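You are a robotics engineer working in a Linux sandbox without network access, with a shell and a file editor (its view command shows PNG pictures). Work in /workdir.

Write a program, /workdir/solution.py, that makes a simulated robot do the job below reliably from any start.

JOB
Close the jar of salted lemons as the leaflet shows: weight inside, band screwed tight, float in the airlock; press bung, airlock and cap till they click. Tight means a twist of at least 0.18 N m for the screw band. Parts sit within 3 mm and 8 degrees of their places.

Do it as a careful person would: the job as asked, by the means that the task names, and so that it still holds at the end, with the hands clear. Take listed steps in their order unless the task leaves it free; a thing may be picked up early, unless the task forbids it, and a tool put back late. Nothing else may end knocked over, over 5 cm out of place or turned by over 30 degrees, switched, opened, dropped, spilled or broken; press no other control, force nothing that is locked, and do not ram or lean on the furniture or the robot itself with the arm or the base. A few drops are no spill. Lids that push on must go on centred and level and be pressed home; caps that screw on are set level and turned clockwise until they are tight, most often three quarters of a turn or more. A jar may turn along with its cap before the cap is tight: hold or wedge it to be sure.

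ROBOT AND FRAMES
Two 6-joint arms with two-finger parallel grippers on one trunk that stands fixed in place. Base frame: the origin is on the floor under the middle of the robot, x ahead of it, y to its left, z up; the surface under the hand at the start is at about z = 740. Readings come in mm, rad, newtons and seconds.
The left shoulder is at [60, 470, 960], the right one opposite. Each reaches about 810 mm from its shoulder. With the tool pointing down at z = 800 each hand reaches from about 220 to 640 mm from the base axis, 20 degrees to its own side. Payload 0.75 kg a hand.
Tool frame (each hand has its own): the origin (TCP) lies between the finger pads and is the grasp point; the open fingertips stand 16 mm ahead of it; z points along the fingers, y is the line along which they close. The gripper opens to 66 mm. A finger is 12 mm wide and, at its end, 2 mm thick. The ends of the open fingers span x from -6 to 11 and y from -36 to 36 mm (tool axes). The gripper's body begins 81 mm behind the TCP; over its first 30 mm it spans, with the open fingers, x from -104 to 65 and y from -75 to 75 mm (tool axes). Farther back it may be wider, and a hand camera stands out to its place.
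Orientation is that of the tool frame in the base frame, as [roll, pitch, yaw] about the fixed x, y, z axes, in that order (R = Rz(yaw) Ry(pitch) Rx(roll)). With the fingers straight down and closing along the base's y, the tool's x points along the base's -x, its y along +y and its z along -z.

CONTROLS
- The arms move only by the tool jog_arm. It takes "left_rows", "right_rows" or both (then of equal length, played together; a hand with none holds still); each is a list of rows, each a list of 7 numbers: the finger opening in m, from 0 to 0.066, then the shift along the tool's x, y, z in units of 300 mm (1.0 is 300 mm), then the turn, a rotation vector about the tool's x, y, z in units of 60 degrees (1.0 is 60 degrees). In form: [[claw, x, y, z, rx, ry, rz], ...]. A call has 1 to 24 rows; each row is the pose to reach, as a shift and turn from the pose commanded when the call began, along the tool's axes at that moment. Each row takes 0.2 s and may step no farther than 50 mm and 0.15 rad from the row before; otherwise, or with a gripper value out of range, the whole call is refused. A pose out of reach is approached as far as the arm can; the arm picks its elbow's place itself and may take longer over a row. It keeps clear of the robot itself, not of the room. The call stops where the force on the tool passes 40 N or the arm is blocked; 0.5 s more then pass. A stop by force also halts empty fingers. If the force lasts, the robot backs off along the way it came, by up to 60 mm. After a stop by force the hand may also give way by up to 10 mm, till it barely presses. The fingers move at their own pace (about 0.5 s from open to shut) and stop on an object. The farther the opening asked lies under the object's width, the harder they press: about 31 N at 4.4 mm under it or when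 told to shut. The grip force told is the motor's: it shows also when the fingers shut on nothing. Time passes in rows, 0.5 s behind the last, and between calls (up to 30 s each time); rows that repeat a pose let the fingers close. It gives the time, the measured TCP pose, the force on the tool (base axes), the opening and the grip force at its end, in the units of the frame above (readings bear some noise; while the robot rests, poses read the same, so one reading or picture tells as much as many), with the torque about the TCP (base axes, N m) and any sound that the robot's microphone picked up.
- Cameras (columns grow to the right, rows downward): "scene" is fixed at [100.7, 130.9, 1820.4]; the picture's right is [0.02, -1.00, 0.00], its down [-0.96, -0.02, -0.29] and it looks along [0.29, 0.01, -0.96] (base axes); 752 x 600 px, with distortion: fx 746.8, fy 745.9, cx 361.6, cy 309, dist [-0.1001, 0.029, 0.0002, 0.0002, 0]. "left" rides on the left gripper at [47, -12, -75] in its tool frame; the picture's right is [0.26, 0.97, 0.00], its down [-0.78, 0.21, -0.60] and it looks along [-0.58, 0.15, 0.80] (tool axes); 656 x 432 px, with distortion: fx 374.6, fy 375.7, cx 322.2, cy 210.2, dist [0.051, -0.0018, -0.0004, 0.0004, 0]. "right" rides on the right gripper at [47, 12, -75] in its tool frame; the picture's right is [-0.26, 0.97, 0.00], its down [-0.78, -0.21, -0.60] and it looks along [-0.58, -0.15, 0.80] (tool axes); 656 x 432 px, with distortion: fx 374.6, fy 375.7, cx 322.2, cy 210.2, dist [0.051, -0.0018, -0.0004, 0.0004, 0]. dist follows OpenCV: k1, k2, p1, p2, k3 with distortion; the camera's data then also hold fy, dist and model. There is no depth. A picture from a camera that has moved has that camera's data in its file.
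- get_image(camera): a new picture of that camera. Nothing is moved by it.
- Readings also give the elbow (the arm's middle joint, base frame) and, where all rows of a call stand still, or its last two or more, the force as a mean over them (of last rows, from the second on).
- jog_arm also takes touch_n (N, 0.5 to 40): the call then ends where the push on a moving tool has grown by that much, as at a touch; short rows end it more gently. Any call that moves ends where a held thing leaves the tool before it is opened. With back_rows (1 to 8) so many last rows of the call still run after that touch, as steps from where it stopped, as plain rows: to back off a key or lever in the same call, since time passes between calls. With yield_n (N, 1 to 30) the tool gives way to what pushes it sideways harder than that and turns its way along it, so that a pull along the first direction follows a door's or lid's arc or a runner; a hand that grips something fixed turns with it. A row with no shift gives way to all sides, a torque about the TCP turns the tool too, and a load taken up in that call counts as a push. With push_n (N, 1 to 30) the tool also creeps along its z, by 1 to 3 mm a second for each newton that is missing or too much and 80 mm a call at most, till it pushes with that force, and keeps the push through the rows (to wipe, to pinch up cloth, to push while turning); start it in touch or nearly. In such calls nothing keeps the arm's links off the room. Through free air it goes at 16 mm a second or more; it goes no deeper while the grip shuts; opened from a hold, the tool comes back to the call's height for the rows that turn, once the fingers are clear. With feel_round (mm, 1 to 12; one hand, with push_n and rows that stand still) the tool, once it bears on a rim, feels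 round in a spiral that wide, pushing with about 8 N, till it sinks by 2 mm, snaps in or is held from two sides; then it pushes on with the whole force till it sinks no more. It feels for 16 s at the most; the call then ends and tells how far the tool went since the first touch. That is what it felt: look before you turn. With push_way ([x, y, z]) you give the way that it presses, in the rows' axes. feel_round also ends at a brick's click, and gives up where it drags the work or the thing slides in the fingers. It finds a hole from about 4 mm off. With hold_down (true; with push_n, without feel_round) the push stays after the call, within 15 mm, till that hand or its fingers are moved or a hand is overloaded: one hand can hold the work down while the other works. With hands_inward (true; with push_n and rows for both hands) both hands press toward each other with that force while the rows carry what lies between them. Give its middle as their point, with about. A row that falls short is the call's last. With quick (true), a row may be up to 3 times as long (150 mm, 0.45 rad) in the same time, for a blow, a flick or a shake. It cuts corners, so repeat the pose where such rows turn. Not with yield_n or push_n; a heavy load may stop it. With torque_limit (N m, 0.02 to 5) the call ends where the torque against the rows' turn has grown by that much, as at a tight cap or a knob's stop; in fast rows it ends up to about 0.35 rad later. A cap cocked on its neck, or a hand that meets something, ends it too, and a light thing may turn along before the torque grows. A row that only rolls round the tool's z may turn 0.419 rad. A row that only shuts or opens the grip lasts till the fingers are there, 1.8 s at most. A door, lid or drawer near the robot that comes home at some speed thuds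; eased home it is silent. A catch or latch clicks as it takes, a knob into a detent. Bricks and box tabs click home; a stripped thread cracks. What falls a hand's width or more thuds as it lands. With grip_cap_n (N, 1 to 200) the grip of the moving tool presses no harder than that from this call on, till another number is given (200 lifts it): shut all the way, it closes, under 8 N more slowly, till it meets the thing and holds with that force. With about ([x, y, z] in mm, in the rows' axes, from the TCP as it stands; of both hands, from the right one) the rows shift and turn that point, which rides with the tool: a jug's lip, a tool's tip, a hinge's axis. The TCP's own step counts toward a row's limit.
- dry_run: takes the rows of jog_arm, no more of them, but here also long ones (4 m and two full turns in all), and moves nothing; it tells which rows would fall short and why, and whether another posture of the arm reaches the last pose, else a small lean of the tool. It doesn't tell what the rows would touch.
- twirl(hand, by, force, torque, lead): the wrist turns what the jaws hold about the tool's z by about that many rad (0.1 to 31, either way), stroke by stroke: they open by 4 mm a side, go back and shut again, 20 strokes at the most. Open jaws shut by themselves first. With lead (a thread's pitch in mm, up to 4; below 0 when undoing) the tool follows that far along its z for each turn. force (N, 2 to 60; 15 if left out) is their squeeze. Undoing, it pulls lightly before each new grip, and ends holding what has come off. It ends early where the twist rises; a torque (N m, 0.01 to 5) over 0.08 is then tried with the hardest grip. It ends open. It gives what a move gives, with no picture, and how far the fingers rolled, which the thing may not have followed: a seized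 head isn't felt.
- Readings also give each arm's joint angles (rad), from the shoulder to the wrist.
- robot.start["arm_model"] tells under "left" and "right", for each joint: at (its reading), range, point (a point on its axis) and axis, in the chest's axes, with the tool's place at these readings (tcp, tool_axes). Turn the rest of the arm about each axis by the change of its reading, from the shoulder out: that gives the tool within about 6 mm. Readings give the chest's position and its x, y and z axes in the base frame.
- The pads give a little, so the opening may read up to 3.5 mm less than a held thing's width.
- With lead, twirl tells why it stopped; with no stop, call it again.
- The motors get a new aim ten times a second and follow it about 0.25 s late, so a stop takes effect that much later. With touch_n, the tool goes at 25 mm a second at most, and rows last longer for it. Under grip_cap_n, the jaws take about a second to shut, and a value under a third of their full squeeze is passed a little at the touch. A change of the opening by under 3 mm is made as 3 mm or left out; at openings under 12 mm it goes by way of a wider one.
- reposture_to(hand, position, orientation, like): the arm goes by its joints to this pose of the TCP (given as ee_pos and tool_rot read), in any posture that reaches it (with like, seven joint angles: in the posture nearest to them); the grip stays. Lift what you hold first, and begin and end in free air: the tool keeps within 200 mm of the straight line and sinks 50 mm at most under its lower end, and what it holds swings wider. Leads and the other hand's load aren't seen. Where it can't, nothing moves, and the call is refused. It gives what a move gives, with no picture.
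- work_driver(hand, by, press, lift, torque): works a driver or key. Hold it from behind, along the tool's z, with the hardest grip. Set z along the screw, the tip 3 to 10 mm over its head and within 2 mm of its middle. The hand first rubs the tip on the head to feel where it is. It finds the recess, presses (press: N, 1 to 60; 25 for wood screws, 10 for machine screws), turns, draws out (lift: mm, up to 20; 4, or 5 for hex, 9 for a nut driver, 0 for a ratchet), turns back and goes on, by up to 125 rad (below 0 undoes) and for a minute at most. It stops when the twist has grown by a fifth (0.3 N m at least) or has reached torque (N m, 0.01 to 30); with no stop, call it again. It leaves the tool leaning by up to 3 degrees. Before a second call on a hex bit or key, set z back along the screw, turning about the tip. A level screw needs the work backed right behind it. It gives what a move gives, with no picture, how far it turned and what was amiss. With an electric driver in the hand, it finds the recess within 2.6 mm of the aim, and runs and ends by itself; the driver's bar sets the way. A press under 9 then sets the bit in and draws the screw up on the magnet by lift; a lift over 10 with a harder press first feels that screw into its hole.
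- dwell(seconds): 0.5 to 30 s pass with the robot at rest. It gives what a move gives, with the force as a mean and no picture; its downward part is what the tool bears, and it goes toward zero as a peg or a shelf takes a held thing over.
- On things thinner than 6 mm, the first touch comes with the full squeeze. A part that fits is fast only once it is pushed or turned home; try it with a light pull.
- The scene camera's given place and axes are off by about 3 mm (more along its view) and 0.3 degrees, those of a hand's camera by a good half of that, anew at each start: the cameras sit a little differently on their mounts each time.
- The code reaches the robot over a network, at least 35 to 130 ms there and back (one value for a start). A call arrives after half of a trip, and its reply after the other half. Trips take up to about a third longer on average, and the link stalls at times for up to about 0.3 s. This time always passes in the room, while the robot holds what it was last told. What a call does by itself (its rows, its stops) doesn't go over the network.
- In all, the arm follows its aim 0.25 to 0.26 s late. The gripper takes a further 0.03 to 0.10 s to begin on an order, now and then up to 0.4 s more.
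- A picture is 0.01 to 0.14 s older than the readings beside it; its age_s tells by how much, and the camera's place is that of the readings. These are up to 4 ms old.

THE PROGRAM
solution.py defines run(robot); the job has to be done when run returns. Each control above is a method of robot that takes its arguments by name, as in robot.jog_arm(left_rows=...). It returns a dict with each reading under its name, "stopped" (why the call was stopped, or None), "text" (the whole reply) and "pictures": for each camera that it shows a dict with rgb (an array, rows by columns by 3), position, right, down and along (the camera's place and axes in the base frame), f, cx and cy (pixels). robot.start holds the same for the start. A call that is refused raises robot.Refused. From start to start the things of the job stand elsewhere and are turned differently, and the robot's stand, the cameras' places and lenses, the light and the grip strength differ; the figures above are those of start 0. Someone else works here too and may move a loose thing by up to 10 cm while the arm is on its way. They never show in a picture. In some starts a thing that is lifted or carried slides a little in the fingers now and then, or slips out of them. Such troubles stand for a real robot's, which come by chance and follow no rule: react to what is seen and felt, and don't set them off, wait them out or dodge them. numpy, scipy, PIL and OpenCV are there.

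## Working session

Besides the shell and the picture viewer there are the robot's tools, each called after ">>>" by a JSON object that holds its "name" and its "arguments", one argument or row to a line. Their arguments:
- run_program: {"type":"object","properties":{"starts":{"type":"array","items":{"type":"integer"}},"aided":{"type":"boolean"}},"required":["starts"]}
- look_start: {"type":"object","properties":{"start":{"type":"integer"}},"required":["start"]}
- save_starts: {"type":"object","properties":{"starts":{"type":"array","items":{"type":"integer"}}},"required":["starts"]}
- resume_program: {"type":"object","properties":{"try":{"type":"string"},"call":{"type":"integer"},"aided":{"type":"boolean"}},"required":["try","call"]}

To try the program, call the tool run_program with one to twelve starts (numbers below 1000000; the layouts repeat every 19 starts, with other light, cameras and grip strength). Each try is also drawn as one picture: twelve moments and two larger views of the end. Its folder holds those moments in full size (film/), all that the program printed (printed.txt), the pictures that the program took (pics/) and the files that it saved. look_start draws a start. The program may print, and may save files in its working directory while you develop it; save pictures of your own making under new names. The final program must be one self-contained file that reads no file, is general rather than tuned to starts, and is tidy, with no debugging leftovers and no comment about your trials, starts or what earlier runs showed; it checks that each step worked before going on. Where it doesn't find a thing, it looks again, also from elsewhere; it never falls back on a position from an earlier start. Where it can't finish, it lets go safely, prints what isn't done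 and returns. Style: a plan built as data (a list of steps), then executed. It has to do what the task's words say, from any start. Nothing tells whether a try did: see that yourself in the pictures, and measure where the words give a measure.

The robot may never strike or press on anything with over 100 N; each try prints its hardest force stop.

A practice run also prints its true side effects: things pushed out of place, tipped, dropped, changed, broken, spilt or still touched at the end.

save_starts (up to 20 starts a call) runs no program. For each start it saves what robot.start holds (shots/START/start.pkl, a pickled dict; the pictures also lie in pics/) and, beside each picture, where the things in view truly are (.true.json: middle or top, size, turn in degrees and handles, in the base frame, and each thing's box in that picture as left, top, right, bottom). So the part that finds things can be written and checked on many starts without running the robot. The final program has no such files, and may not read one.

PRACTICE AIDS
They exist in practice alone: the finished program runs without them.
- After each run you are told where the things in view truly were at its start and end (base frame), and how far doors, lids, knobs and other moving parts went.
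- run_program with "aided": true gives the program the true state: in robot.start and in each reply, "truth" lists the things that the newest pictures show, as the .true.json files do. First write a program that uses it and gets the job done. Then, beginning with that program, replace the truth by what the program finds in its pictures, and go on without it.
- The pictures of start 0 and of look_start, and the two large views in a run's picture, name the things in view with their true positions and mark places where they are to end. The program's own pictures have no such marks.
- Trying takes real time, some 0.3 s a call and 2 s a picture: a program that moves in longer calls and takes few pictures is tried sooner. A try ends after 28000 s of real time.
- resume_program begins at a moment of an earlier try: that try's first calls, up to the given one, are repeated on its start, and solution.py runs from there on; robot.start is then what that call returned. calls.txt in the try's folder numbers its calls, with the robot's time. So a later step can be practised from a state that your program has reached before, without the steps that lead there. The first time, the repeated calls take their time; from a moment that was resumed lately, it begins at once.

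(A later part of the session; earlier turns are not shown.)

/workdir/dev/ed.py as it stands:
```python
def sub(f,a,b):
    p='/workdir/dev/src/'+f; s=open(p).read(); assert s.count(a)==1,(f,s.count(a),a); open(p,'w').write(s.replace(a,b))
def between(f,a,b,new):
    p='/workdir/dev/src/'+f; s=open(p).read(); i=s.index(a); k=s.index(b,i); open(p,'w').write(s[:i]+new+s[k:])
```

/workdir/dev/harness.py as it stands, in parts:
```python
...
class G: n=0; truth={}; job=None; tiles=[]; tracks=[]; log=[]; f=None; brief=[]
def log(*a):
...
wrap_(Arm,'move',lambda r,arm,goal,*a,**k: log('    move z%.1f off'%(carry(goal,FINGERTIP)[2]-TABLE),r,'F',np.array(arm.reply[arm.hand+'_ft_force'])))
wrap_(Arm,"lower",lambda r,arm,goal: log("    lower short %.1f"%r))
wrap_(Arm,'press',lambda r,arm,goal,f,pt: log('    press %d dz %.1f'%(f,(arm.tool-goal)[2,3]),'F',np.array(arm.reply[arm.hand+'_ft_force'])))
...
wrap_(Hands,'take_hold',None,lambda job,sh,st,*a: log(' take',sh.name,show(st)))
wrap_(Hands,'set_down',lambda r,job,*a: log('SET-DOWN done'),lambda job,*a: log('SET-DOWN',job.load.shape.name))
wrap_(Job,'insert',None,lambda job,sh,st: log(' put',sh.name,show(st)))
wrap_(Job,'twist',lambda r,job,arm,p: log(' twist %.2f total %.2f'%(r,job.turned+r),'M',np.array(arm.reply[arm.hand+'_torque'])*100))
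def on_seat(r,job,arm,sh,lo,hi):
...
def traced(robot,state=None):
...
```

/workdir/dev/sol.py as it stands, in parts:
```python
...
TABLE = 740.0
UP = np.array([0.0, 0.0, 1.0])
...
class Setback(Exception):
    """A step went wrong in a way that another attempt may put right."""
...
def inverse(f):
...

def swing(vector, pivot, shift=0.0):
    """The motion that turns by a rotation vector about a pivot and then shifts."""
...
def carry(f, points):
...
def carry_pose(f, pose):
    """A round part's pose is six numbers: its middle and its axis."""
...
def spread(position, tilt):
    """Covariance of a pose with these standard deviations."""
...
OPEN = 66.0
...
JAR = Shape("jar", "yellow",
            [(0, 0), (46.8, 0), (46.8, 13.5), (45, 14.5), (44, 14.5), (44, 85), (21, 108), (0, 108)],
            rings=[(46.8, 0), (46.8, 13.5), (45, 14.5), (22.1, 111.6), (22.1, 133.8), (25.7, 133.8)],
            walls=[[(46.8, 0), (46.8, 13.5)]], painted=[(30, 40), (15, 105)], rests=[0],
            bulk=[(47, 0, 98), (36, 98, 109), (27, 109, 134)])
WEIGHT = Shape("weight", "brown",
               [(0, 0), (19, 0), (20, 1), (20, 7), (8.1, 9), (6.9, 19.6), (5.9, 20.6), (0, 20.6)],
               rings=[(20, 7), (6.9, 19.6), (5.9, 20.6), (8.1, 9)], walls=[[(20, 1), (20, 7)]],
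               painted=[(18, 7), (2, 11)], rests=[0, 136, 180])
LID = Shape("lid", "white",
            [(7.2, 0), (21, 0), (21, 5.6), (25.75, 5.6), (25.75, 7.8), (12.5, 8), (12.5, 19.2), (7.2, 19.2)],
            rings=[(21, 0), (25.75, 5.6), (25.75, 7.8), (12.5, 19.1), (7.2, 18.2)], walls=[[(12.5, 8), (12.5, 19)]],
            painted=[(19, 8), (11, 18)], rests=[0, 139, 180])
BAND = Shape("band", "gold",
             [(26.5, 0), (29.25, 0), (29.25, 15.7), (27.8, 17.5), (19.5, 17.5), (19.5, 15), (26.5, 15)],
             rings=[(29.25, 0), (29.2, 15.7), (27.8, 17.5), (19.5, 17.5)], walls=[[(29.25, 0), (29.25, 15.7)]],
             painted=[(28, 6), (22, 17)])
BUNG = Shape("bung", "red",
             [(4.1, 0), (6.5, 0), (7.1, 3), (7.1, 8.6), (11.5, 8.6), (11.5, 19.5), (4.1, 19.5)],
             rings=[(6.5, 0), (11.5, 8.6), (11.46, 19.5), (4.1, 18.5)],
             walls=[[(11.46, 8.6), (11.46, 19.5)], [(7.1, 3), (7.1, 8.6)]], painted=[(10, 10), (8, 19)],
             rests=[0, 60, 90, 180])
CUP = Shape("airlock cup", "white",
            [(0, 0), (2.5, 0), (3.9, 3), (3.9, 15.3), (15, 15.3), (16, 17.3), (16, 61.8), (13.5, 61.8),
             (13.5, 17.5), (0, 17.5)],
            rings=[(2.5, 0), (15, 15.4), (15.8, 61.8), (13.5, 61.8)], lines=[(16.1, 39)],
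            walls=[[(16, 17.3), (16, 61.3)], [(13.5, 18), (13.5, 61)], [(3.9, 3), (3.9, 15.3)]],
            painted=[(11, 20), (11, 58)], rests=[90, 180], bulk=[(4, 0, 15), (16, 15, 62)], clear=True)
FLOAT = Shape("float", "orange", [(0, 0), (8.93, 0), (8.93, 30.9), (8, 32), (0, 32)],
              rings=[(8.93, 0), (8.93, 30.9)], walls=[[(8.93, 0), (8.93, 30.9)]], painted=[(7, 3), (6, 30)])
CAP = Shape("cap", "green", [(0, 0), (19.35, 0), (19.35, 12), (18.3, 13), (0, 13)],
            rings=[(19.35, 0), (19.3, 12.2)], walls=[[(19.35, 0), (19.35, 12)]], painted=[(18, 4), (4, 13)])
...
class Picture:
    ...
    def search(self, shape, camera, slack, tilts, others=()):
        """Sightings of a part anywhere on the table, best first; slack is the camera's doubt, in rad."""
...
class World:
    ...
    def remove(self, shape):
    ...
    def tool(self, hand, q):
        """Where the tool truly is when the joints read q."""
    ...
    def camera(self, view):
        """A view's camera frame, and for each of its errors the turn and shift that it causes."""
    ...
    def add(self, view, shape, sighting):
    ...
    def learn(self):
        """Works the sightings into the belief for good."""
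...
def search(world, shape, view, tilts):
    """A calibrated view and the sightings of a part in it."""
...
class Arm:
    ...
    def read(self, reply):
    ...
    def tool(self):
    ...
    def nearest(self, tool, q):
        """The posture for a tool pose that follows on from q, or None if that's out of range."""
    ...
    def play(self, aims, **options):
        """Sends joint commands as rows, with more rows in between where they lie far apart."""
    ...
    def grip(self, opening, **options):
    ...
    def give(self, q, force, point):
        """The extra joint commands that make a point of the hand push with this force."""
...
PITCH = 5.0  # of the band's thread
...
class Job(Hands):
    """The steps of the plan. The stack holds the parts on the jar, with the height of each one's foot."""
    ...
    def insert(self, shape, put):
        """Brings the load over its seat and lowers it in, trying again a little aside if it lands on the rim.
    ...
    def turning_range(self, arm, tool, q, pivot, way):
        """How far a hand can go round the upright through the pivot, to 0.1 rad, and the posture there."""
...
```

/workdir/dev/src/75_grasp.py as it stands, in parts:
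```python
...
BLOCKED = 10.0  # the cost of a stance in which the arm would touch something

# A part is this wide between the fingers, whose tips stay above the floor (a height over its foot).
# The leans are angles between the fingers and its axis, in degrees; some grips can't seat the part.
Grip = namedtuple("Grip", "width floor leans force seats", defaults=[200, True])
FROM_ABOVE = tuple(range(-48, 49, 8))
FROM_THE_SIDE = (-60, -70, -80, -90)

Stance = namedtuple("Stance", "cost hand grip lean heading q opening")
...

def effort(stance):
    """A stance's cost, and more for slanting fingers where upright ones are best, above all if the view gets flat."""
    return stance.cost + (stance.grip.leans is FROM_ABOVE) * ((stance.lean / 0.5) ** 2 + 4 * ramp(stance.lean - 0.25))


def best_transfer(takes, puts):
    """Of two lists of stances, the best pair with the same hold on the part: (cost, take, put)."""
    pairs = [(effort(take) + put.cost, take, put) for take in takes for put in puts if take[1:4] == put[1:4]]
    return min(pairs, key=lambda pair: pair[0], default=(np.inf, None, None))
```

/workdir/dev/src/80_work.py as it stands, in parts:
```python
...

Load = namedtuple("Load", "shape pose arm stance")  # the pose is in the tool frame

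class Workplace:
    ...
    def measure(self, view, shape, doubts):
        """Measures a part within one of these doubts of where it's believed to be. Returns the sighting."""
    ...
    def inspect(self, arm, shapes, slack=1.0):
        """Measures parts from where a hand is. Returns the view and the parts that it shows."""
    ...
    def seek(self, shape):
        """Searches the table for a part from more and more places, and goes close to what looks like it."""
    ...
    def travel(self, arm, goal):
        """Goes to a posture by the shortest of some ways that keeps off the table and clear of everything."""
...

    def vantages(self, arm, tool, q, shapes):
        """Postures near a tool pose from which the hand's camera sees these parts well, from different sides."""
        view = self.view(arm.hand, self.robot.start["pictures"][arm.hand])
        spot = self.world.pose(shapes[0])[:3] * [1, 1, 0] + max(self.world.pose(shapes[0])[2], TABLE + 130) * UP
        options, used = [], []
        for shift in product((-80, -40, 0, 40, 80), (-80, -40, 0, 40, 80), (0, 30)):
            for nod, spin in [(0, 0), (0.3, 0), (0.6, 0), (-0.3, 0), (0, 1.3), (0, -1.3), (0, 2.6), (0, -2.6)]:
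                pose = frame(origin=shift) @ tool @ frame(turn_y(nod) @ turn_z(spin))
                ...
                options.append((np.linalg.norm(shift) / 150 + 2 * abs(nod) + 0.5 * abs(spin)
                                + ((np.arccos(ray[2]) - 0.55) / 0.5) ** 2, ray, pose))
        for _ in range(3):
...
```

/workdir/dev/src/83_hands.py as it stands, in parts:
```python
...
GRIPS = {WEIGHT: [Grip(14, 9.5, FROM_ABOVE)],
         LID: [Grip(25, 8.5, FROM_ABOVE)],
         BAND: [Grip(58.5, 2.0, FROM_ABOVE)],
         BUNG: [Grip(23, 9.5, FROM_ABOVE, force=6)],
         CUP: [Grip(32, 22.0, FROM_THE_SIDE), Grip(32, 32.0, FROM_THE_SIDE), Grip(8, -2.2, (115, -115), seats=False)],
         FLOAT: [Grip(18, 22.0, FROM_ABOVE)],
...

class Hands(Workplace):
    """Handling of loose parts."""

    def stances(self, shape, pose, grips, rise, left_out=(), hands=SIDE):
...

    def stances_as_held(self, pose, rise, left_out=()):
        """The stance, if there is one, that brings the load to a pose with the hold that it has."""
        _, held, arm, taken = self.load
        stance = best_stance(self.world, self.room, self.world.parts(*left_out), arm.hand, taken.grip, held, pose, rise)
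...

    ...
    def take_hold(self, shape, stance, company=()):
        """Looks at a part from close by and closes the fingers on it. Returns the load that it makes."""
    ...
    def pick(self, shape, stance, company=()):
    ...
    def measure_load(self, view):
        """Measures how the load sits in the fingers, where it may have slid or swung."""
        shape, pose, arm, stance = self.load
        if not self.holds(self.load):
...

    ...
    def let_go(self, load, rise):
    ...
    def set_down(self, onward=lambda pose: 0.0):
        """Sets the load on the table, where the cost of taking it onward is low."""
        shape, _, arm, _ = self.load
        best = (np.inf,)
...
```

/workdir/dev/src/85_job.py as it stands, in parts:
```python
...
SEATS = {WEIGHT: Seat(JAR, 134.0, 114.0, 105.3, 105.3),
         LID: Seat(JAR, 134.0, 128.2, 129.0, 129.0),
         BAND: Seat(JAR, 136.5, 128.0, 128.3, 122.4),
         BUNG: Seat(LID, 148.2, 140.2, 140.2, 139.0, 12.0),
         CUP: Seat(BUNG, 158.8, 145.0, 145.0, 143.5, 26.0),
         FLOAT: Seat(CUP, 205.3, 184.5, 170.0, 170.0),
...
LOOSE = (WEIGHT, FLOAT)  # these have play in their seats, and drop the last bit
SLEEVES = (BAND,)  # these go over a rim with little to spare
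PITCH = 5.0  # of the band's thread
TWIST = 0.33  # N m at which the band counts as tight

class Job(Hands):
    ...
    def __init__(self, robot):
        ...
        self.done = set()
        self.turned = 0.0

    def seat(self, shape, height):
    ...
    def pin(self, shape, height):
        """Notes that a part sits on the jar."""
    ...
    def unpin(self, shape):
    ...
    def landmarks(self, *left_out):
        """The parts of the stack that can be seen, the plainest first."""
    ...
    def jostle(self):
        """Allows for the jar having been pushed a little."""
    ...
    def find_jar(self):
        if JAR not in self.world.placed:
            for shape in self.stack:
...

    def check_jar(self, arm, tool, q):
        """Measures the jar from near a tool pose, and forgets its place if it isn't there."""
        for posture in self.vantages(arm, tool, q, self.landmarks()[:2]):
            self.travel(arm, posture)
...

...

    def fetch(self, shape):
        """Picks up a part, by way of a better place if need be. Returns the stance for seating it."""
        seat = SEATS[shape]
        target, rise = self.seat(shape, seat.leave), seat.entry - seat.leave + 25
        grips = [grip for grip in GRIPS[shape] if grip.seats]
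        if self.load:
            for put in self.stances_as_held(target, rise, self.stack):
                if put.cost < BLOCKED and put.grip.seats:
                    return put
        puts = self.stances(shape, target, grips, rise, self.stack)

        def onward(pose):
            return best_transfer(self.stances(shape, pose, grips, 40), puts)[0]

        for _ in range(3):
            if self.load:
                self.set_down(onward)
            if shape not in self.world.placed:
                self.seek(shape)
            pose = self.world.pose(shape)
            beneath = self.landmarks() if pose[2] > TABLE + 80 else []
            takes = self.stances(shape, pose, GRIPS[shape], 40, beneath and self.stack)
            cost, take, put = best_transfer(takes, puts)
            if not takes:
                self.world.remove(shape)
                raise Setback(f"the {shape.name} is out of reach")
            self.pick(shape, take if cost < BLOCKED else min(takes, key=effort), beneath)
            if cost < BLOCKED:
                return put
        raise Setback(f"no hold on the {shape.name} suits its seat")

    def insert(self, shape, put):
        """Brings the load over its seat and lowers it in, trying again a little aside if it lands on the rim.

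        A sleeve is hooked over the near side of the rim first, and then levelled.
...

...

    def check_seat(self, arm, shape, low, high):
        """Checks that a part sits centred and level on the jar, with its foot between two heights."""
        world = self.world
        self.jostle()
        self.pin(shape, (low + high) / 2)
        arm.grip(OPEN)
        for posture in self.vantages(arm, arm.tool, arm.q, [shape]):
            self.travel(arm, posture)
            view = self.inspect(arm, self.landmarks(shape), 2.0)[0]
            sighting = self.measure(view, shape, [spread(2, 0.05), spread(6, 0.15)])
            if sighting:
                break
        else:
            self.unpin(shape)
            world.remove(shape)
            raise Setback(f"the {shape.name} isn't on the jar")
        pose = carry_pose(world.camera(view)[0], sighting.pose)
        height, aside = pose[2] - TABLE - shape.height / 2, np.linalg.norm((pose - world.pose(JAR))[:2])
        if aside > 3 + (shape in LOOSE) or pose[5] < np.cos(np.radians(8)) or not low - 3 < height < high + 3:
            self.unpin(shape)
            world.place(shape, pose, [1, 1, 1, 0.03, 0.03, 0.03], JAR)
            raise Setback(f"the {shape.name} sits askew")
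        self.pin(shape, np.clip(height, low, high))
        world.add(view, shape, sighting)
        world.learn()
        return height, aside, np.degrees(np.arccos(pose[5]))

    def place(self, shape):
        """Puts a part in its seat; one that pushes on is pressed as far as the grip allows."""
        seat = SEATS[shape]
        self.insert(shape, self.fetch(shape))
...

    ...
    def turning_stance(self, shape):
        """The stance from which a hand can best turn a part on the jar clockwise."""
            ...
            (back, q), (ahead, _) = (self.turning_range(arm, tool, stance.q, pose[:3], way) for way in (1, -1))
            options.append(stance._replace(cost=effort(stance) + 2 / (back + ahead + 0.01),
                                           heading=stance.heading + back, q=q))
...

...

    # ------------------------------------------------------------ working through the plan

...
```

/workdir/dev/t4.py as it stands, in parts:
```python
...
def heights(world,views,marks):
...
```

View /workdir/tmp/v.png

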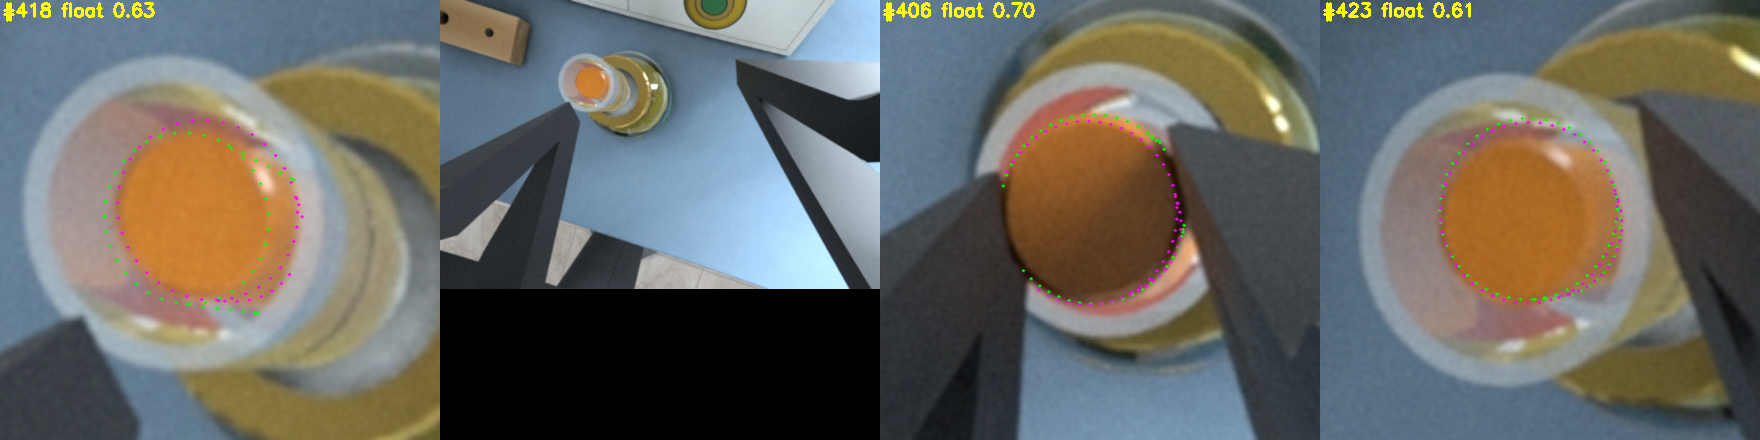

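```bash
cd /workdir && for s in 58 64 65 67; do echo == $s; sed -n '/STEP screw/,/STEP place bung/p' runs/036_start$s/trace.txt | grep -m1 " take "; sed -n '/STEP screw/,/STEP place bung/p' runs/036_start$s/trace.txt | grep -E "twist|EVENT|TRUE-MOVE lemon" | sed 's/EVENT jog_arm//; s/the torque grew by the amount asked/TQ/; s/TRUE-MOVE lemon jar//; s/\.0//g' | cut -c1-100 | tr '\n' ';'; echo; done
```

```text
== 58
#134  take band left c4.4 w58 lean 32 head 354 open 66 q[ 0.9  1.   0.6 -0.4  1.1  0.9]
#148  twist 1.21 total 1.21 M [ -5. -39.  15.];#167  twist 1.21 total 2.41 M [-20. -54.  16.];#183  twist 1.30 total 3.72 M [ -3. -46.  19.];#199  twist 1.30 total 52 M [-36. -29.  21.];#216  twist 1.31 total 6.32 M [ -8. -43.  20.];#232  twist 1.31 total 7.63 M [ 16. -27.   4.];#249  [552, 24, 807] -> [546, 24, 807];#249  stopped in row 3 (left hand): TQ [];#249  twist 0.17 total 7.80 M [-54.  -8. -24.];#264  twist 1.30 total 9.14 M [-17. -48.  18.];#280  [545, 24, 807] -> [546, 20, 808];#280  stopped in row 12 (left hand): TQ [];#280  twist 10 total 10.14 M [ 37. -13.  -8.];#296  [546, 19, 808] -> [534, 15, 807];#296  stopped in row 4 (left hand): TQ [];#296  twist 0.29 total 10.43 M [-53. -15. -22.];
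== 64
#139  take band right c2.5 w58 lean 24 head 97 open 66 q[ 0.6  1.   0.6  0.4  1.3 -1.1]
#154  twist 1.80 total 1.80 M [51. -7. 14.];#174  twist 1.81 total 3.62 M [ 70. -32.  17.];#190  twist 1.90 total 5.51 M [ 30. -26.  15.];#207  twist 1.90 total 7.41 M [ 58. -14.  18.];#224  twist 1.90 total 9.31 M [ 49. -11.  20.];#244  [513, -46, 808] -> [517, -56, 808];#244  stopped in row 10 (right hand): TQ [];#244  twist 0.81 total 10.12 M [  9. -48. -19.];#262  [513, -60, 808] -> [514, -66, 808];#262  stopped in row 3 (right hand): TQ [];#262  twist 0.12 total 10.24 M [ 14. -55. -12.];
== 65
#152  take band left c2.5 w58 lean 24 head 362 open 66 q[ 1.   0.9  0.7 -0.4  1.3  1. ]
#164  twist 1.81 total 1.81 M [-33. -53.  21.];#180  twist 1.71 total 3.51 M [-11. -56.  17.];#200  twist 1.81 total 5.32 M [-14. -57.  19.];#216  twist 1.80 total 7.12 M [-23. -31.  18.];#234  twist 1.80 total 8.91 M [-27. -46.  19.];#250  [473, 2, 807] -> [465, 1, 807];#250  stopped in row 10 (left hand): TQ [];#250  twist 0.90 total 9.81 M [  0.  41. -26.];#265  [465, 1, 807] -> [456, 0, 807];#265  stopped in row 4 (left hand): TQ [];#265  twist 0.26 total 108 M [-41.   4. -21.];
== 67
#169  take band left c1.5 w58 lean 16 head 377 open 66 q[ 0.7  0.9  0.7 -0.2  1.4  1.1]
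#181  twist 1.99 total 1.99 M [ -1. -37.  15.];#197  twist 20 total 3.99 M [-20. -48.  13.];#216  twist 2.10 total 69 M [ -1. -44.  15.];#233  twist 21 total 89 M [-19. -61.  12.];#249  stopped in row 18 (left hand): TQ [];#249  twist 1.54 total 9.63 M [  1.  60. -44.];#265  [526, 100, 807] -> [519, 103, 807];#265  stopped in row 9 (left hand): TQ [];#265  twist 0.73 total 10.36 M [-42.   4. -29.];
```

```bash
cd /workdir && cat > solution.py <<'E'
import sys; sys.path.insert(0,'/workdir/dev')
from harness import *
import harness
def twist(self, arm, pivot):
    start, path = arm.tool, [arm.q]
    for angle in np.arange(0.1, self.turning_range(arm, start, arm.q, pivot, -1)[0] + 0.05, 0.1):
        path.append(arm.nearest(swing(-angle * UP, pivot, -angle * PITCH / 2 / np.pi * UP) @ start, path[-1]))
        if path[-1] is None: path.pop(); break
    push=10 if self.turned<7 or 11.2<self.turned<12.3 else 22
    aims = [aim + arm.give(q, -push * UP, pivot) for aim, q in zip(arm.aims(path), path)]
    arm.play(aims[:1] * 2); out=[]
    def rec():
        t=G.truth['lemon jar']; d=carry(arm.tool@inverse(start),pivot)-pivot
        out.append('%.2f(%.0f,%.0f|%s)'%(arm.reply[arm.hand+'_torque'][2],d[0],d[1],t.get('turn', t.get('turn_deg',t.get('yaw')))))
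    rec()
    for k in range(1,len(aims),3):
        arm.play(aims[k:k+3]); rec()
    print('%.1f p%d'%(self.turned,push),*out,G.truth['lemon jar']['centre'])
    if self.turned>12.3: print(G.truth['lemon jar']); raise SystemError
    change = arm.tool[:3, :3] @ start[:3, :3].T
    return (0.3 - np.arctan2(change[1, 0], change[0, 0])) % (2 * np.pi) - 0.3
def run(robot):
    Job.twist=twist; sol.print=both
    traced(robot,'/workdir/runs/036_start58/state_134.pkl')
E
```

```text
(no output)
```

>>> {"name": "resume_program", "arguments": {
  "try": "036_start58",
  "call": 134,
  "aided": true
}}

```text
start 58: the program ran to its end; ended at 475 s after 242 calls; force stops 2, the hardest at 40 N; side effects: fj jar is still touched; fj band is still touched; picture: runs/037_start58/film.png
truly, at the start (base frame, mm): lemon jar middle [552.0, 23.0, 807.0], turned -30.0 degrees; brown weight middle [491.0, 318.0, 751.0], turned -96.0 degrees; white jar lid middle [399.0, -183.0, 750.0], turned -96.0 degrees; orange float middle [489.0, -74.0, 756.0], turned -160.0 degrees; screw band middle [589.0, -180.0, 749.0], turned -173.0 degrees; red bung middle [431.0, 157.0, 750.0], turned -156.0 degrees; airlock cup middle [507.0, 175.0, 756.0], turned -124.0 degrees; green airlock cap middle [656.0, -305.0, 746.0], turned -111.0 degrees; airlock drainer middle [551.0, 208.0, 754.0], turned -86.0 degrees
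truly, at the end (base frame, mm): lemon jar middle [579.0, 85.0, 809.0], turned 119.0 degrees; white jar lid middle [581.0, 83.0, 880.0], turned -28.0 degrees; orange float middle [489.0, -74.0, 756.0], turned -160.0 degrees; screw band middle [580.0, 83.0, 873.0], turned 131.0 degrees; red bung middle [431.0, 157.0, 750.0], turned -156.0 degrees; airlock cup middle [507.0, 175.0, 756.0], turned -124.0 degrees; green airlock cap middle [656.0, -305.0, 746.0], turned -111.0 degrees; airlock drainer middle [551.0, 208.0, 754.0], turned -86.0 degrees; leaflet middle [764.0, -8.0, 873.0], turned -91.0 degrees; salt mill middle [790.0, 320.0, 830.0], turned -90.0 degrees; green pizza box lid flap middle [380.0, -745.0, 741.0], turned to 0.0 degrees (shut 90.0, open 0.0)
truly, parts that move: green pizza box lid flap turns from 90 (shut) to 0 (open) degrees: 0 at the start, 0 to 0 on the way, 0 at the end
0.17(-0,1|-30.0) 0.14(-1,0|-30.0) 0.02(-1,1|-30.0) 0.10(-1,1|-30.0) 0.17(-1,1|-30.0) [553.0, 24.0, 807.0]
1.2 p10 -0.07(0,0|-30.0) 0.09(-0,0|-30.0) 0.00(-1,0|-30.0) 0.09(-0,1|-30.0) 0.17(-0,1|-30.0) 0.17(-0,1|-30.0) [553.0, 24.0, 807.0]
2.5 p10 0.10(-1,1|-29.0) 0.11(-1,1|-29.0) 0.05(-0,1|-29.0) -0.01(-0,1|-29.0) 0.17(-0,1|-29.0) [553.0, 24.0, 807.0]
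3.7 p10 -0.16(0,0|-29.0) 0.13(-1,1|-29.0) 0.02(-1,1|-29.0) 0.13(-0,1|-29.0) 0.15(-0,1|-29.0) [553.0, 24.0, 807.0]
4.9 p10 0.05(0,0|-30.0) 0.08(-1,1|-30.0) 0.02(-1,0|-30.0) 0.10(-0,1|-30.0) 0.14(-0,1|-30.0) 0.16(-0,1|-30.0) [552.0, 24.0, 807.0]
6.2 p10 -0.19(0,0|-30.0) 0.14(-0,1|-30.0) 0.04(-0,1|-30.0) 0.09(-0,1|-30.0) 0.13(-0,1|-30.0) 0.18(-0,1|-30.0) [552.0, 24.0, 807.0]
7.5 p22 -0.31(-4,1|-30.0) 0.50(-14,-2|-44.0) 0.45(-11,4|-57.0) 0.40(-3,13|-73.0) -0.12(-2,13|-74.0) 0.48(11,24|-93.0) [563.0, 44.0, 808.0]
#283 screw the band: the band isn't where it was
#287 screw the band: the band isn't where it was
#291 screw the band: the band isn't where it was
#295 screw the band: the band isn't where it was
#299 screw the band: the band isn't where it was
8.7 p22 0.06(-1,2|-94.0) 0.11(-3,4|-94.0) -0.01(-2,6|-94.0) 0.12(-1,8|-94.0) 0.16(1,9|-94.0) 0.18(1,9|-94.0) [563.0, 44.0, 807.0]
10.0 p22 -0.03(-4,1|-94.0) 0.21(-15,-6|-111.0) 0.34(-16,-4|-115.0) 0.38(-13,1|-121.0) 0.41(-3,11|-136.0) 0.42(-1,13|-142.0) [561.0, 53.0, 809.0]
11.3 p10 0.18(0,0|-142.0) 0.14(0,1|-142.0) 0.18(0,1|-142.0) 0.62(0,2|-146.0) 0.69(2,6|-162.0) 0.67(6,9|-172.0) [564.0, 60.0, 807.0]
12.7 p22 0.16(-3,1|-172.0) 0.64(-12,1|-180.0) 0.58(-9,9|163.0) -0.13(-2,17|151.0) 0.42(8,28|130.0) 0.37(15,33|119.0) [579.0, 85.0, 809.0]
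{'name': 'lemon jar', 'centre': [579.0, 85.0, 809.0], 'size': [94.0, 94.0, 135.0], 'yaw': 119.0, 'tilt': 2, 'foot_top_z': [740.0, 878.0]}
#376 aceback (most recent call last):
  File "/workdir/dev/harness.py", line 94, in traced
    sol.run(robot)
    ~~~~~~~^^^^^^^
  File "/workdir/dev/sol.py", line 1756, in run
    task()
    ~~~~^^
  File "/workdir/dev/sol.py", line 1733, in work
    getattr(self, step.action)(step.shape)
    ~~~~~~~~~~~~~~~~~~~~~~~~~~^^^^^^^^^^^^
  File "/workdir/dev/harness.py", line 35, in g
    r=f(*a,**k)
  File "/workdir/dev/sol.py", line 1701, in screw
    angle = self.twist(load.arm, self.world.pose(shape)[:3])
  File "solution.py", line 19, in twist
    if self.turned>12.3: print(G.truth['lemon jar']); raise SystemError
                                                      ^^^^^^^^^^^^^^^^^
SystemError
```

```bash
cd /workdir/dev && python - <<'E'
from ed import *
between('75_grasp.py','# A part is this wide','FROM_THE_SIDE','''# A part is this wide between the fingers, whose tips stay above the floor (a height over its foot).
# The leans are angles between the fingers and its axis, in degrees. At the best lean the camera has
# a good view of the part and its seat. Some grips can't seat the part.
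Grip = namedtuple("Grip", "width floor leans best force seats", defaults=[None, 200, True])
FROM_ABOVE = tuple(range(-48, 49, 8))
''')
between('75_grasp.py','def effort','def best_transfer','''def effort(stance):
    """A stance's cost, and more the farther it is from the best lean."""
    return stance.cost + (0 if stance.grip.best is None else ((np.degrees(stance.lean) - stance.grip.best) / 30) ** 2)


''')
between('83_hands.py','GRIPS =','class Hands','''GRIPS = {WEIGHT: [Grip(14, 9.5, FROM_ABOVE, -8)],
         LID: [Grip(25, 8.5, FROM_ABOVE, -8)],
         BAND: [Grip(58.5, 2.0, FROM_ABOVE, -8)],
         BUNG: [Grip(23, 9.5, FROM_ABOVE, 12, force=6)],
         CUP: [Grip(32, 22.0, FROM_THE_SIDE), Grip(32, 32.0, FROM_THE_SIDE), Grip(8, -2.2, (115, -115), seats=False)],
         FLOAT: [Grip(18, 22.0, FROM_ABOVE, 12)],
         CAP: [Grip(38.7, 1.0, FROM_ABOVE, 8)]}


''')
sub('80_work.py','def vantages(self, arm, tool, q, shapes):\n        """Postures near a tool pose from which the hand\'s camera sees these parts well, from different sides."""',
 'def vantages(self, arm, tool, q, shapes, slant):\n        """Postures near a tool pose from which the hand\'s camera sees these parts well, from different sides.\n\n        The view should be about as slanting as given.\n        """')
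sub('80_work.py','((np.arccos(ray[2]) - 0.55) / 0.5) ** 2','((np.arccos(ray[2]) - slant) / 0.4) ** 2')
sub('85_job.py','self.landmarks()[:2]):','self.landmarks()[:2], 0.45):')
sub('85_job.py','        if JAR not in self.world.placed:','        if any(shape not in self.world.placed for shape in self.stack):')
between('85_job.py','    def fetch','    def insert','''    def fetch(self, shape):
        """Picks up a part, by way of a better place if need be. Returns the stance for seating it."""
        seat = SEATS[shape]
        target, rise = self.seat(shape, seat.leave), seat.entry - seat.leave + 35
        grips = [grip for grip in GRIPS[shape] if grip.seats]
        puts = self.stances(shape, target, grips, rise, self.stack)

        def onward(pose):
            return best_transfer(self.stances(shape, pose, grips, 40), puts)[0]

        for _ in range(5):
            if self.load:
                for put in self.stances_as_held(target, rise, self.stack):
                    if put.cost < BLOCKED and put.grip.seats and self.load.uses < 2:
                        self.load = self.load._replace(uses=self.load.uses + 1)
                        return put
                self.set_down(onward)
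            if shape not in self.world.placed:
                self.seek(shape)
            pose = self.world.pose(shape)
            beneath = self.landmarks() if pose[2] > TABLE + 80 else []
            takes = [take._replace(cost=take.cost + sum(tried[:2] == (shape, take.hand) and abs(tried[2] - take.lean) < 0.2
                                                        for tried in self.tried))
                     for take in self.stances(shape, pose, GRIPS[shape], 40, beneath and self.stack)]
            cost, take, _ = best_transfer(takes, puts)
            if not takes:
                self.world.remove(shape)
                raise Setback(f"the {shape.name} is out of reach")
            take = take if cost < BLOCKED else min(takes, key=effort)
            self.tried.append((shape, take.hand, take.lean))
            self.pick(shape, take, beneath)
        raise Setback(f"no hold on the {shape.name} suits its seat")

''')
sub('85_job.py','        self.turned = 0.0\n','        self.tried = []  # the holds that have been used: part, hand and lean\n        self.turned = 0.0\n        self.friction = 0.3  # N m that the arm reads while the band turns freely\n')
sub('80_work.py','Load = namedtuple("Load", "shape pose arm stance")','Load = namedtuple("Load", "shape pose arm stance uses", defaults=[0])')
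sub('83_hands.py','_, held, arm, taken = self.load','_, held, arm, taken, _ = self.load')
sub('83_hands.py','shape, pose, arm, stance = self.load','shape, pose, arm, stance, _ = self.load')
sub('83_hands.py','shape, _, arm, _ = self.load','shape, arm = self.load.shape, self.load.arm')
between('85_job.py','    def check_seat','    def place(','''    def check_seat(self, arm, shape, low, high):
        """Checks that a part sits centred and level on the jar, with its foot between two heights."""
        world, askew = self.world, None
        self.jostle()
        self.pin(shape, (low + high) / 2)
        arm.grip(OPEN)
        for posture in self.vantages(arm, arm.tool, arm.q, [shape], 0.55 if shape is WEIGHT else 0.7):
            self.travel(arm, posture)
            view = self.inspect(arm, self.landmarks(shape), 2.0)[0]
            sighting = self.measure(view, shape, [spread(2, 0.05), spread(6, 0.15)])
            if not sighting:
                continue
            pose = carry_pose(world.camera(view)[0], sighting.pose)
            height, aside = pose[2] - TABLE - shape.height / 2, np.linalg.norm((pose - world.pose(JAR))[:2])
            play = 2 if shape in LOOSE else 1
            if aside < 3 * play and pose[5] > np.cos(np.radians(8 * play)) and low - 2 - play < height < high + 2 + play:
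                self.pin(shape, np.clip(height, low, high))
                world.add(view, shape, sighting)
                world.learn()
                return height, aside, np.degrees(np.arccos(pose[5]))
            askew = pose
            self.pin(shape, (low + high) / 2)
        self.unpin(shape)
        if askew is None:
            world.remove(shape)
            raise Setback(f"the {shape.name} isn't on the jar")
        world.place(shape, askew, [1, 1, 1, 0.03, 0.03, 0.03], JAR)
        raise Setback(f"the {shape.name} sits askew")

''')
sub('85_job.py','cost=effort(stance) + 2 / (back + ahead + 0.01),','cost=stance.cost + (stance.lean / 0.5) ** 2 + 2 / (back + ahead + 0.01),')
between('85_job.py','    def twist','    # ------------------------------------------------------------ working','''    def twist(self, arm, pivot):
        """Turns clockwise bit by bit, pressing the jar down so that it stays, until the twist rises or the arm ends.

        Returns the angle and the greatest torque that was read.
        """
        start, path, torques = arm.tool, [arm.q], [0.0]
        for angle in np.arange(0.1, self.turning_range(arm, start, arm.q, pivot, -1)[0] + 0.05, 0.1):
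            path.append(arm.nearest(swing(-angle * UP, pivot, -angle * PITCH / 2 / np.pi * UP) @ start, path[-1]))
            if path[-1] is None:
                path.pop()
                break
        push = np.clip(10 + 2 * (self.turned - THREAD - 1), 10, 18)
        aims = [aim + arm.give(q, -push * UP, pivot) for aim, q in zip(arm.aims(path), path)]
        arm.play(aims[:1] * 2)
        for first in range(1, len(aims), 2):
            reply = arm.play(aims[first:first + 2])
            torques.append(reply[arm.hand + "_torque"][2])
            drift = carry(arm.tool @ inverse(start), pivot) - pivot
            if reply["stopped"] or torques[-1] > self.friction + TWIST or np.hypot(*drift[:2]) > 5:
                break
        change = arm.tool[:3, :3] @ start[:3, :3].T
        return (0.3 - np.arctan2(change[1, 0], change[0, 0])) % (2 * np.pi) - 0.3, max(torques)

    def screw(self, shape):
        """Turns the band stroke by stroke until it is down and has twice withstood the twist."""
        seat, stance, withstood = SEATS[shape], self.turning_stance(shape), 0
        while withstood < 2:
            if self.turned > 2.5 * THREAD:
                raise Setback(f"the {shape.name} doesn't get tight")
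            load = self.take_hold(shape, stance, [LID])
            angle, torque = self.twist(load.arm, self.world.pose(shape)[:3])
            if torque > self.friction + TWIST:
                withstood = withstood + 1 if angle < 0.5 else 1
            else:
                withstood = 0
                self.friction = min(self.friction, torque) if angle > 0.8 else self.friction
            self.turned += max(angle, 0.2)
            self.jostle()
            self.pin(shape, max(seat.home, self.stack[shape] - angle * PITCH / 2 / np.pi))
            self.let_go(load, 25)
        self.check_seat(load.arm, shape, seat.home, seat.home)

''')
sub('85_job.py','''PITCH = 5.0  # of the band's thread
TWIST = 0.33  # N m at which the band counts as tight''','''PITCH, THREAD = 5.0, 10.0  # of the band's thread, and about how far it turns
TWIST = 0.27  # N m beyond the arm's friction at which the band counts as tight''')
E
python build.py; python - <<'E'
p='/workdir/dev/harness.py'; s=open(p).read()
s=s.replace("""log(' twist %.2f total %.2f'%(r,job.turned+r),'M',np.array(arm.reply[arm.hand+'_torque'])*100))""","""log(' twist %.2f total %.2f M %.2f fr %.2f'%(r[0],job.turned+r[0],r[1],job.friction),G.truth.get('lemon jar',{}).get('yaw'),G.truth.get('lemon jar',{}).get('centre')))""")
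open(p,'w').write(s)
E
cat > sum.sh <<'E'
#!/bin/bash
# compact summary: sum.sh RUNPREFIX
for d in /workdir/runs/$1*; do python - $d <<'P'
import sys,re
d=sys.argv[1]; o=[]
for l in open(d+'/trace.txt'):
    m=re.search(r' put (\w+) ?\w*? (l|r)(?:eft|ight) c([\d.]+).*lean (-?\d+)',l)
    if m: o.append('\n  %s %s%s'%(m[1],m[2],m[4])); ins=1
    elif 'STEP' in l: ins=0
    elif 'lower short' in l and ins: o.append('L%d'%round(float(l.split()[-1])))
    elif ' press ' in l and 'dz' in l: o.append('p'+l.split()[2])
    elif 'heard' in l: o.append(re.search(r'heard: ([\w, ]+)',l)[1].replace(' ',''))
    elif ' twist ' in l: w=l.split(); o.append('T%s/%s'%(w[2][:3],w[6][1:])+('(%s,yaw%s)'%(w[4],w[9]) if float(w[4])>8.5 else ''))
    elif 'SEAT' in l: w=re.search(r'height (\S+) aside (\S+) tilt (\S+)',l); o.append('S%s/%s/%s'%w.groups())
    elif 'SET-DOWN done' in l: o.append('RELAY')
    elif 'SEEK' in l: o.append('SEEK')
    elif '!!' in l: o.append('!'+l.split()[0]+l.split(':')[-1].strip()[:30]+'!')
    elif 'passed its limit' in l: o.append('FORCE'+l.split()[0])
print(d.split('/')[-1],' '.join(o).replace('\n ','|'))
P
done
E
chmod +x sum.sh; cp wrapper.py ../solution.py
```

```text
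(no output)
```

>>> {"name": "run_program", "arguments": {
  "starts": [77,65,74,75,57,59],
  "aided": true
}}

```text
start 77: the program ran to its end; ended at 702 s after 549 calls; force stops 0; side effects: none; picture: runs/038_start77/film.png
truly, at the start (base frame, mm): lemon jar middle [552.0, 23.0, 807.0], turned -30.0 degrees; brown weight middle [491.0, 318.0, 751.0], turned -96.0 degrees; white jar lid middle [399.0, -183.0, 750.0], turned -96.0 degrees; orange float middle [489.0, -74.0, 756.0], turned -160.0 degrees; screw band middle [589.0, -180.0, 749.0], turned -173.0 degrees; red bung middle [431.0, 157.0, 750.0], turned -156.0 degrees; airlock cup middle [507.0, 175.0, 756.0], turned -124.0 degrees; green airlock cap middle [656.0, -305.0, 746.0], turned -111.0 degrees; airlock drainer middle [551.0, 208.0, 754.0], turned -86.0 degrees
truly, at the end (base frame, mm): lemon jar middle [547.0, 24.0, 807.0], turned -40.0 degrees; white jar lid middle [548.0, 23.0, 879.0], turned 145.0 degrees; orange float middle [546.0, 24.0, 926.0], turned -172.0 degrees; screw band middle [547.0, 24.0, 872.0], turned -12.0 degrees; red bung middle [548.0, 23.0, 890.0], turned -79.0 degrees; airlock cup middle [548.0, 23.0, 915.0], turned 106.0 degrees; green airlock cap middle [548.0, 23.0, 943.0], turned -42.0 degrees; green pizza box lid flap middle [380.0, -745.0, 741.0], turned to 0.0 degrees (shut 90.0, open 0.0)
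truly, parts that move: green pizza box lid flap turns from 90 (shut) to 0 (open) degrees: 0 at the start, 0 to 0 on the way, 0 at the end

start 65: the program ran to its end; ended at 640 s after 521 calls; force stops 0; side effects: none; picture: runs/038_start65/film.png
truly, at the start (base frame, mm): lemon jar middle [473.0, 2.0, 807.0], turned -85.0 degrees; brown weight middle [354.0, 99.0, 751.0], turned 88.0 degrees; white jar lid middle [321.0, -127.0, 750.0], turned 66.0 degrees; orange float middle [426.0, -205.0, 756.0], turned -42.0 degrees; screw band middle [353.0, -22.0, 749.0], turned 135.0 degrees; red bung middle [324.0, 171.0, 750.0], turned 114.0 degrees; airlock cup middle [430.0, 105.0, 756.0], turned -141.0 degrees; green airlock cap middle [508.0, -325.0, 746.0], turned 23.0 degrees; airlock drainer middle [480.0, 230.0, 754.0], turned -90.0 degrees; leaflet middle [650.0, 45.0, 873.0], turned -88.0 degrees
truly, at the end (base frame, mm): lemon jar middle [455.0, 1.0, 807.0], turned -110.0 degrees; white jar lid middle [455.0, 1.0, 879.0], turned 148.0 degrees; orange float middle [454.0, 1.0, 926.0], turned -102.0 degrees; screw band middle [455.0, 1.0, 872.0], turned -139.0 degrees; red bung middle [455.0, 1.0, 890.0], turned 166.0 degrees; airlock cup middle [455.0, 1.0, 915.0], turned 139.0 degrees; green airlock cap middle [455.0, 1.0, 943.0], turned -27.0 degrees; airlock drainer middle [480.0, 230.0, 754.0], turned -90.0 degrees; green pizza box lid flap middle [280.0, -745.0, 741.0], turned to 0.0 degrees (shut 90.0, open 0.0)
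truly, parts that move: green pizza box lid flap turns from 90 (shut) to 0 (open) degrees: 0 at the start, 0 to 0 on the way, 0 at the end

start 74: the program ran to its end; ended at 606 s after 491 calls; force stops 0; side effects: none; picture: runs/038_start74/film.png
truly, at the start (base frame, mm): lemon jar middle [512.0, 62.0, 807.0], turned -80.0 degrees; brown weight middle [394.0, -59.0, 751.0], turned -107.0 degrees; white jar lid middle [371.0, -193.0, 750.0], turned 98.0 degrees; orange float middle [467.0, 173.0, 756.0], turned 134.0 degrees; screw band middle [394.0, 86.0, 749.0], turned 80.0 degrees; red bung middle [415.0, 254.0, 750.0], turned 134.0 degrees; airlock cup middle [346.0, 173.0, 756.0], turned -174.0 degrees; green airlock cap middle [472.0, -165.0, 746.0], turned -56.0 degrees; airlock drainer middle [530.0, 280.0, 754.0], turned -90.0 degrees
truly, at the end (base frame, mm): lemon jar middle [499.0, 62.0, 807.0], turned -102.0 degrees; white jar lid middle [499.0, 63.0, 879.0], turned -25.0 degrees; orange float middle [497.0, 64.0, 926.0], turned 112.0 degrees; screw band middle [499.0, 62.0, 872.0], turned 125.0 degrees; red bung middle [499.0, 63.0, 889.0], turned 91.0 degrees; airlock cup middle [499.0, 63.0, 915.0], turned -142.0 degrees; green airlock cap middle [499.0, 63.0, 943.0], turned -6.0 degrees; green pizza box lid flap middle [330.0, -695.0, 741.0], turned to 0.0 degrees (shut 90.0, open 0.0); airlock drainer middle [530.0, 280.0, 754.0], turned -90.0 degrees
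truly, parts that move: green pizza box lid flap turns from 90 (shut) to 0 (open) degrees: 0 at the start, 0 to 0 on the way, 0 at the end

start 75: the program ran to its end; ended at 578 s after 460 calls; force stops 0; side effects: none; picture: runs/038_start75/film.png
truly, at the start (base frame, mm): lemon jar middle [460.0, -46.0, 807.0], turned 83.0 degrees; brown weight middle [602.0, 253.0, 751.0], turned -51.0 degrees; white jar lid middle [390.0, -185.0, 750.0], turned -15.0 degrees; orange float middle [558.0, -301.0, 756.0], turned 119.0 degrees; screw band middle [321.0, -35.0, 749.0], turned 165.0 degrees; red bung middle [432.0, 116.0, 750.0], turned 98.0 degrees; airlock cup middle [336.0, 187.0, 756.0], turned -65.0 degrees; green airlock cap middle [460.0, -279.0, 746.0], turned -5.0 degrees; airlock drainer middle [480.0, 180.0, 754.0], turned -90.0 degrees; leaflet middle [634.0, -11.0, 873.0], turned -90.0 degrees
truly, at the end (base frame, mm): lemon jar middle [459.0, -48.0, 807.0], turned 75.0 degrees; white jar lid middle [459.0, -48.0, 879.0], turned 143.0 degrees; orange float middle [457.0, -50.0, 926.0], turned 114.0 degrees; screw band middle [459.0, -48.0, 872.0], turned 85.0 degrees; red bung middle [459.0, -48.0, 889.0], turned 22.0 degrees; airlock cup middle [459.0, -48.0, 915.0], turned 129.0 degrees; green airlock cap middle [459.0, -48.0, 943.0], turned -5.0 degrees; airlock drainer middle [480.0, 180.0, 754.0], turned -90.0 degrees

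start 57: the program ran to its end; ended at 505 s after 427 calls; force stops 0; side effects: none; picture: runs/038_start57/film.png
truly, at the start (base frame, mm): lemon jar middle [362.0, 116.0, 807.0], turned 114.0 degrees; brown weight middle [334.0, 221.0, 751.0], turned -61.0 degrees; white jar lid middle [593.0, -178.0, 750.0], turned -172.0 degrees; orange float middle [489.0, -132.0, 756.0], turned -92.0 degrees; screw band middle [405.0, -97.0, 749.0], turned -28.0 degrees; red bung middle [519.0, 441.0, 750.0], turned -35.0 degrees; airlock cup middle [471.0, 447.0, 756.0], turned 145.0 degrees; green airlock cap middle [318.0, -52.0, 746.0], turned -94.0 degrees; airlock drainer middle [480.0, 330.0, 754.0], turned -90.0 degrees; leaflet middle [632.0, 134.0, 873.0], turned -91.0 degrees
truly, at the end (base frame, mm): lemon jar middle [361.0, 116.0, 807.0], turned 107.0 degrees; white jar lid middle [360.0, 115.0, 879.0], turned -129.0 degrees; orange float middle [358.0, 114.0, 927.0], turned -117.0 degrees; screw band middle [361.0, 116.0, 872.0], turned -114.0 degrees; red bung middle [360.0, 115.0, 891.0], turned -89.0 degrees; airlock cup middle [360.0, 115.0, 916.0], turned -153.0 degrees; green airlock cap middle [360.0, 115.0, 944.0], turned -86.0 degrees; green pizza box lid flap middle [280.0, -645.0, 741.0], turned to 0.0 degrees (shut 90.0, open 0.0); airlock drainer middle [480.0, 330.0, 754.0], turned -90.0 degrees; green pizza box lid middle [280.0, -742.0, 741.0], turned to 0.0 degrees (shut 90.0, open 0.0); green pizza box right lid wing middle [372.0, -739.0, 741.0], turned to 0.0 degrees (shut 90.0, open 0.0)
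truly, parts that move: green pizza box lid flap turns from 90 (shut) to 0 (open) degrees: 0 at the start, 0 to 0 on the way, 0 at the end; green pizza box lid turns from 90 (shut) to 0 (open) degrees: 0 at the start, 0 to 0 on the way, 0 at the end; green pizza box right lid wing turns from 90 (shut) to 0 (open) degrees: 0 at the start, 0 to 0 on the way, 0 at the end

start 59: the program ran to its end; ended at 611 s after 510 calls; force stops 0; side effects: none; picture: runs/038_start59/film.png
truly, at the start (base frame, mm): lemon jar middle [421.0, 216.0, 807.0], turned -27.0 degrees; brown weight middle [457.0, -101.0, 751.0], turned -26.0 degrees; white jar lid middle [473.0, 4.0, 750.0], turned 45.0 degrees; orange float middle [520.0, -64.0, 756.0], turned 57.0 degrees; screw band middle [385.0, -306.0, 749.0], turned 113.0 degrees; red bung middle [509.0, 330.0, 750.0], turned -126.0 degrees; airlock cup middle [501.0, 89.0, 756.0], turned -96.0 degrees; green airlock cap middle [519.0, -287.0, 746.0], turned -125.0 degrees; leaflet middle [678.0, -7.0, 873.0], turned -90.0 degrees; airlock drainer middle [530.0, 230.0, 754.0], turned -90.0 degrees
truly, at the end (base frame, mm): lemon jar middle [420.0, 216.0, 807.0], turned -41.0 degrees; white jar lid middle [420.0, 216.0, 879.0], turned -139.0 degrees; orange float middle [419.0, 217.0, 926.0], turned 48.0 degrees; screw band middle [420.0, 216.0, 872.0], turned -40.0 degrees; red bung middle [420.0, 216.0, 889.0], turned -103.0 degrees; airlock cup middle [420.0, 216.0, 915.0], turned 55.0 degrees; green airlock cap middle [420.0, 216.0, 943.0], turned 148.0 degrees; green pizza box lid flap middle [330.0, -745.0, 741.0], turned to 0.0 degrees (shut 90.0, open 0.0); airlock drainer middle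 [530.0, 230.0, 754.0], turned -90.0 degrees
truly, parts that move: green pizza box lid flap turns from 90 (shut) to 0 (open) degrees: 0 at the start, 0 to 0 on the way, 0 at the end
#422 place the cap: the cap isn't where it was
#432 place the cap: the cap is out of reach
```

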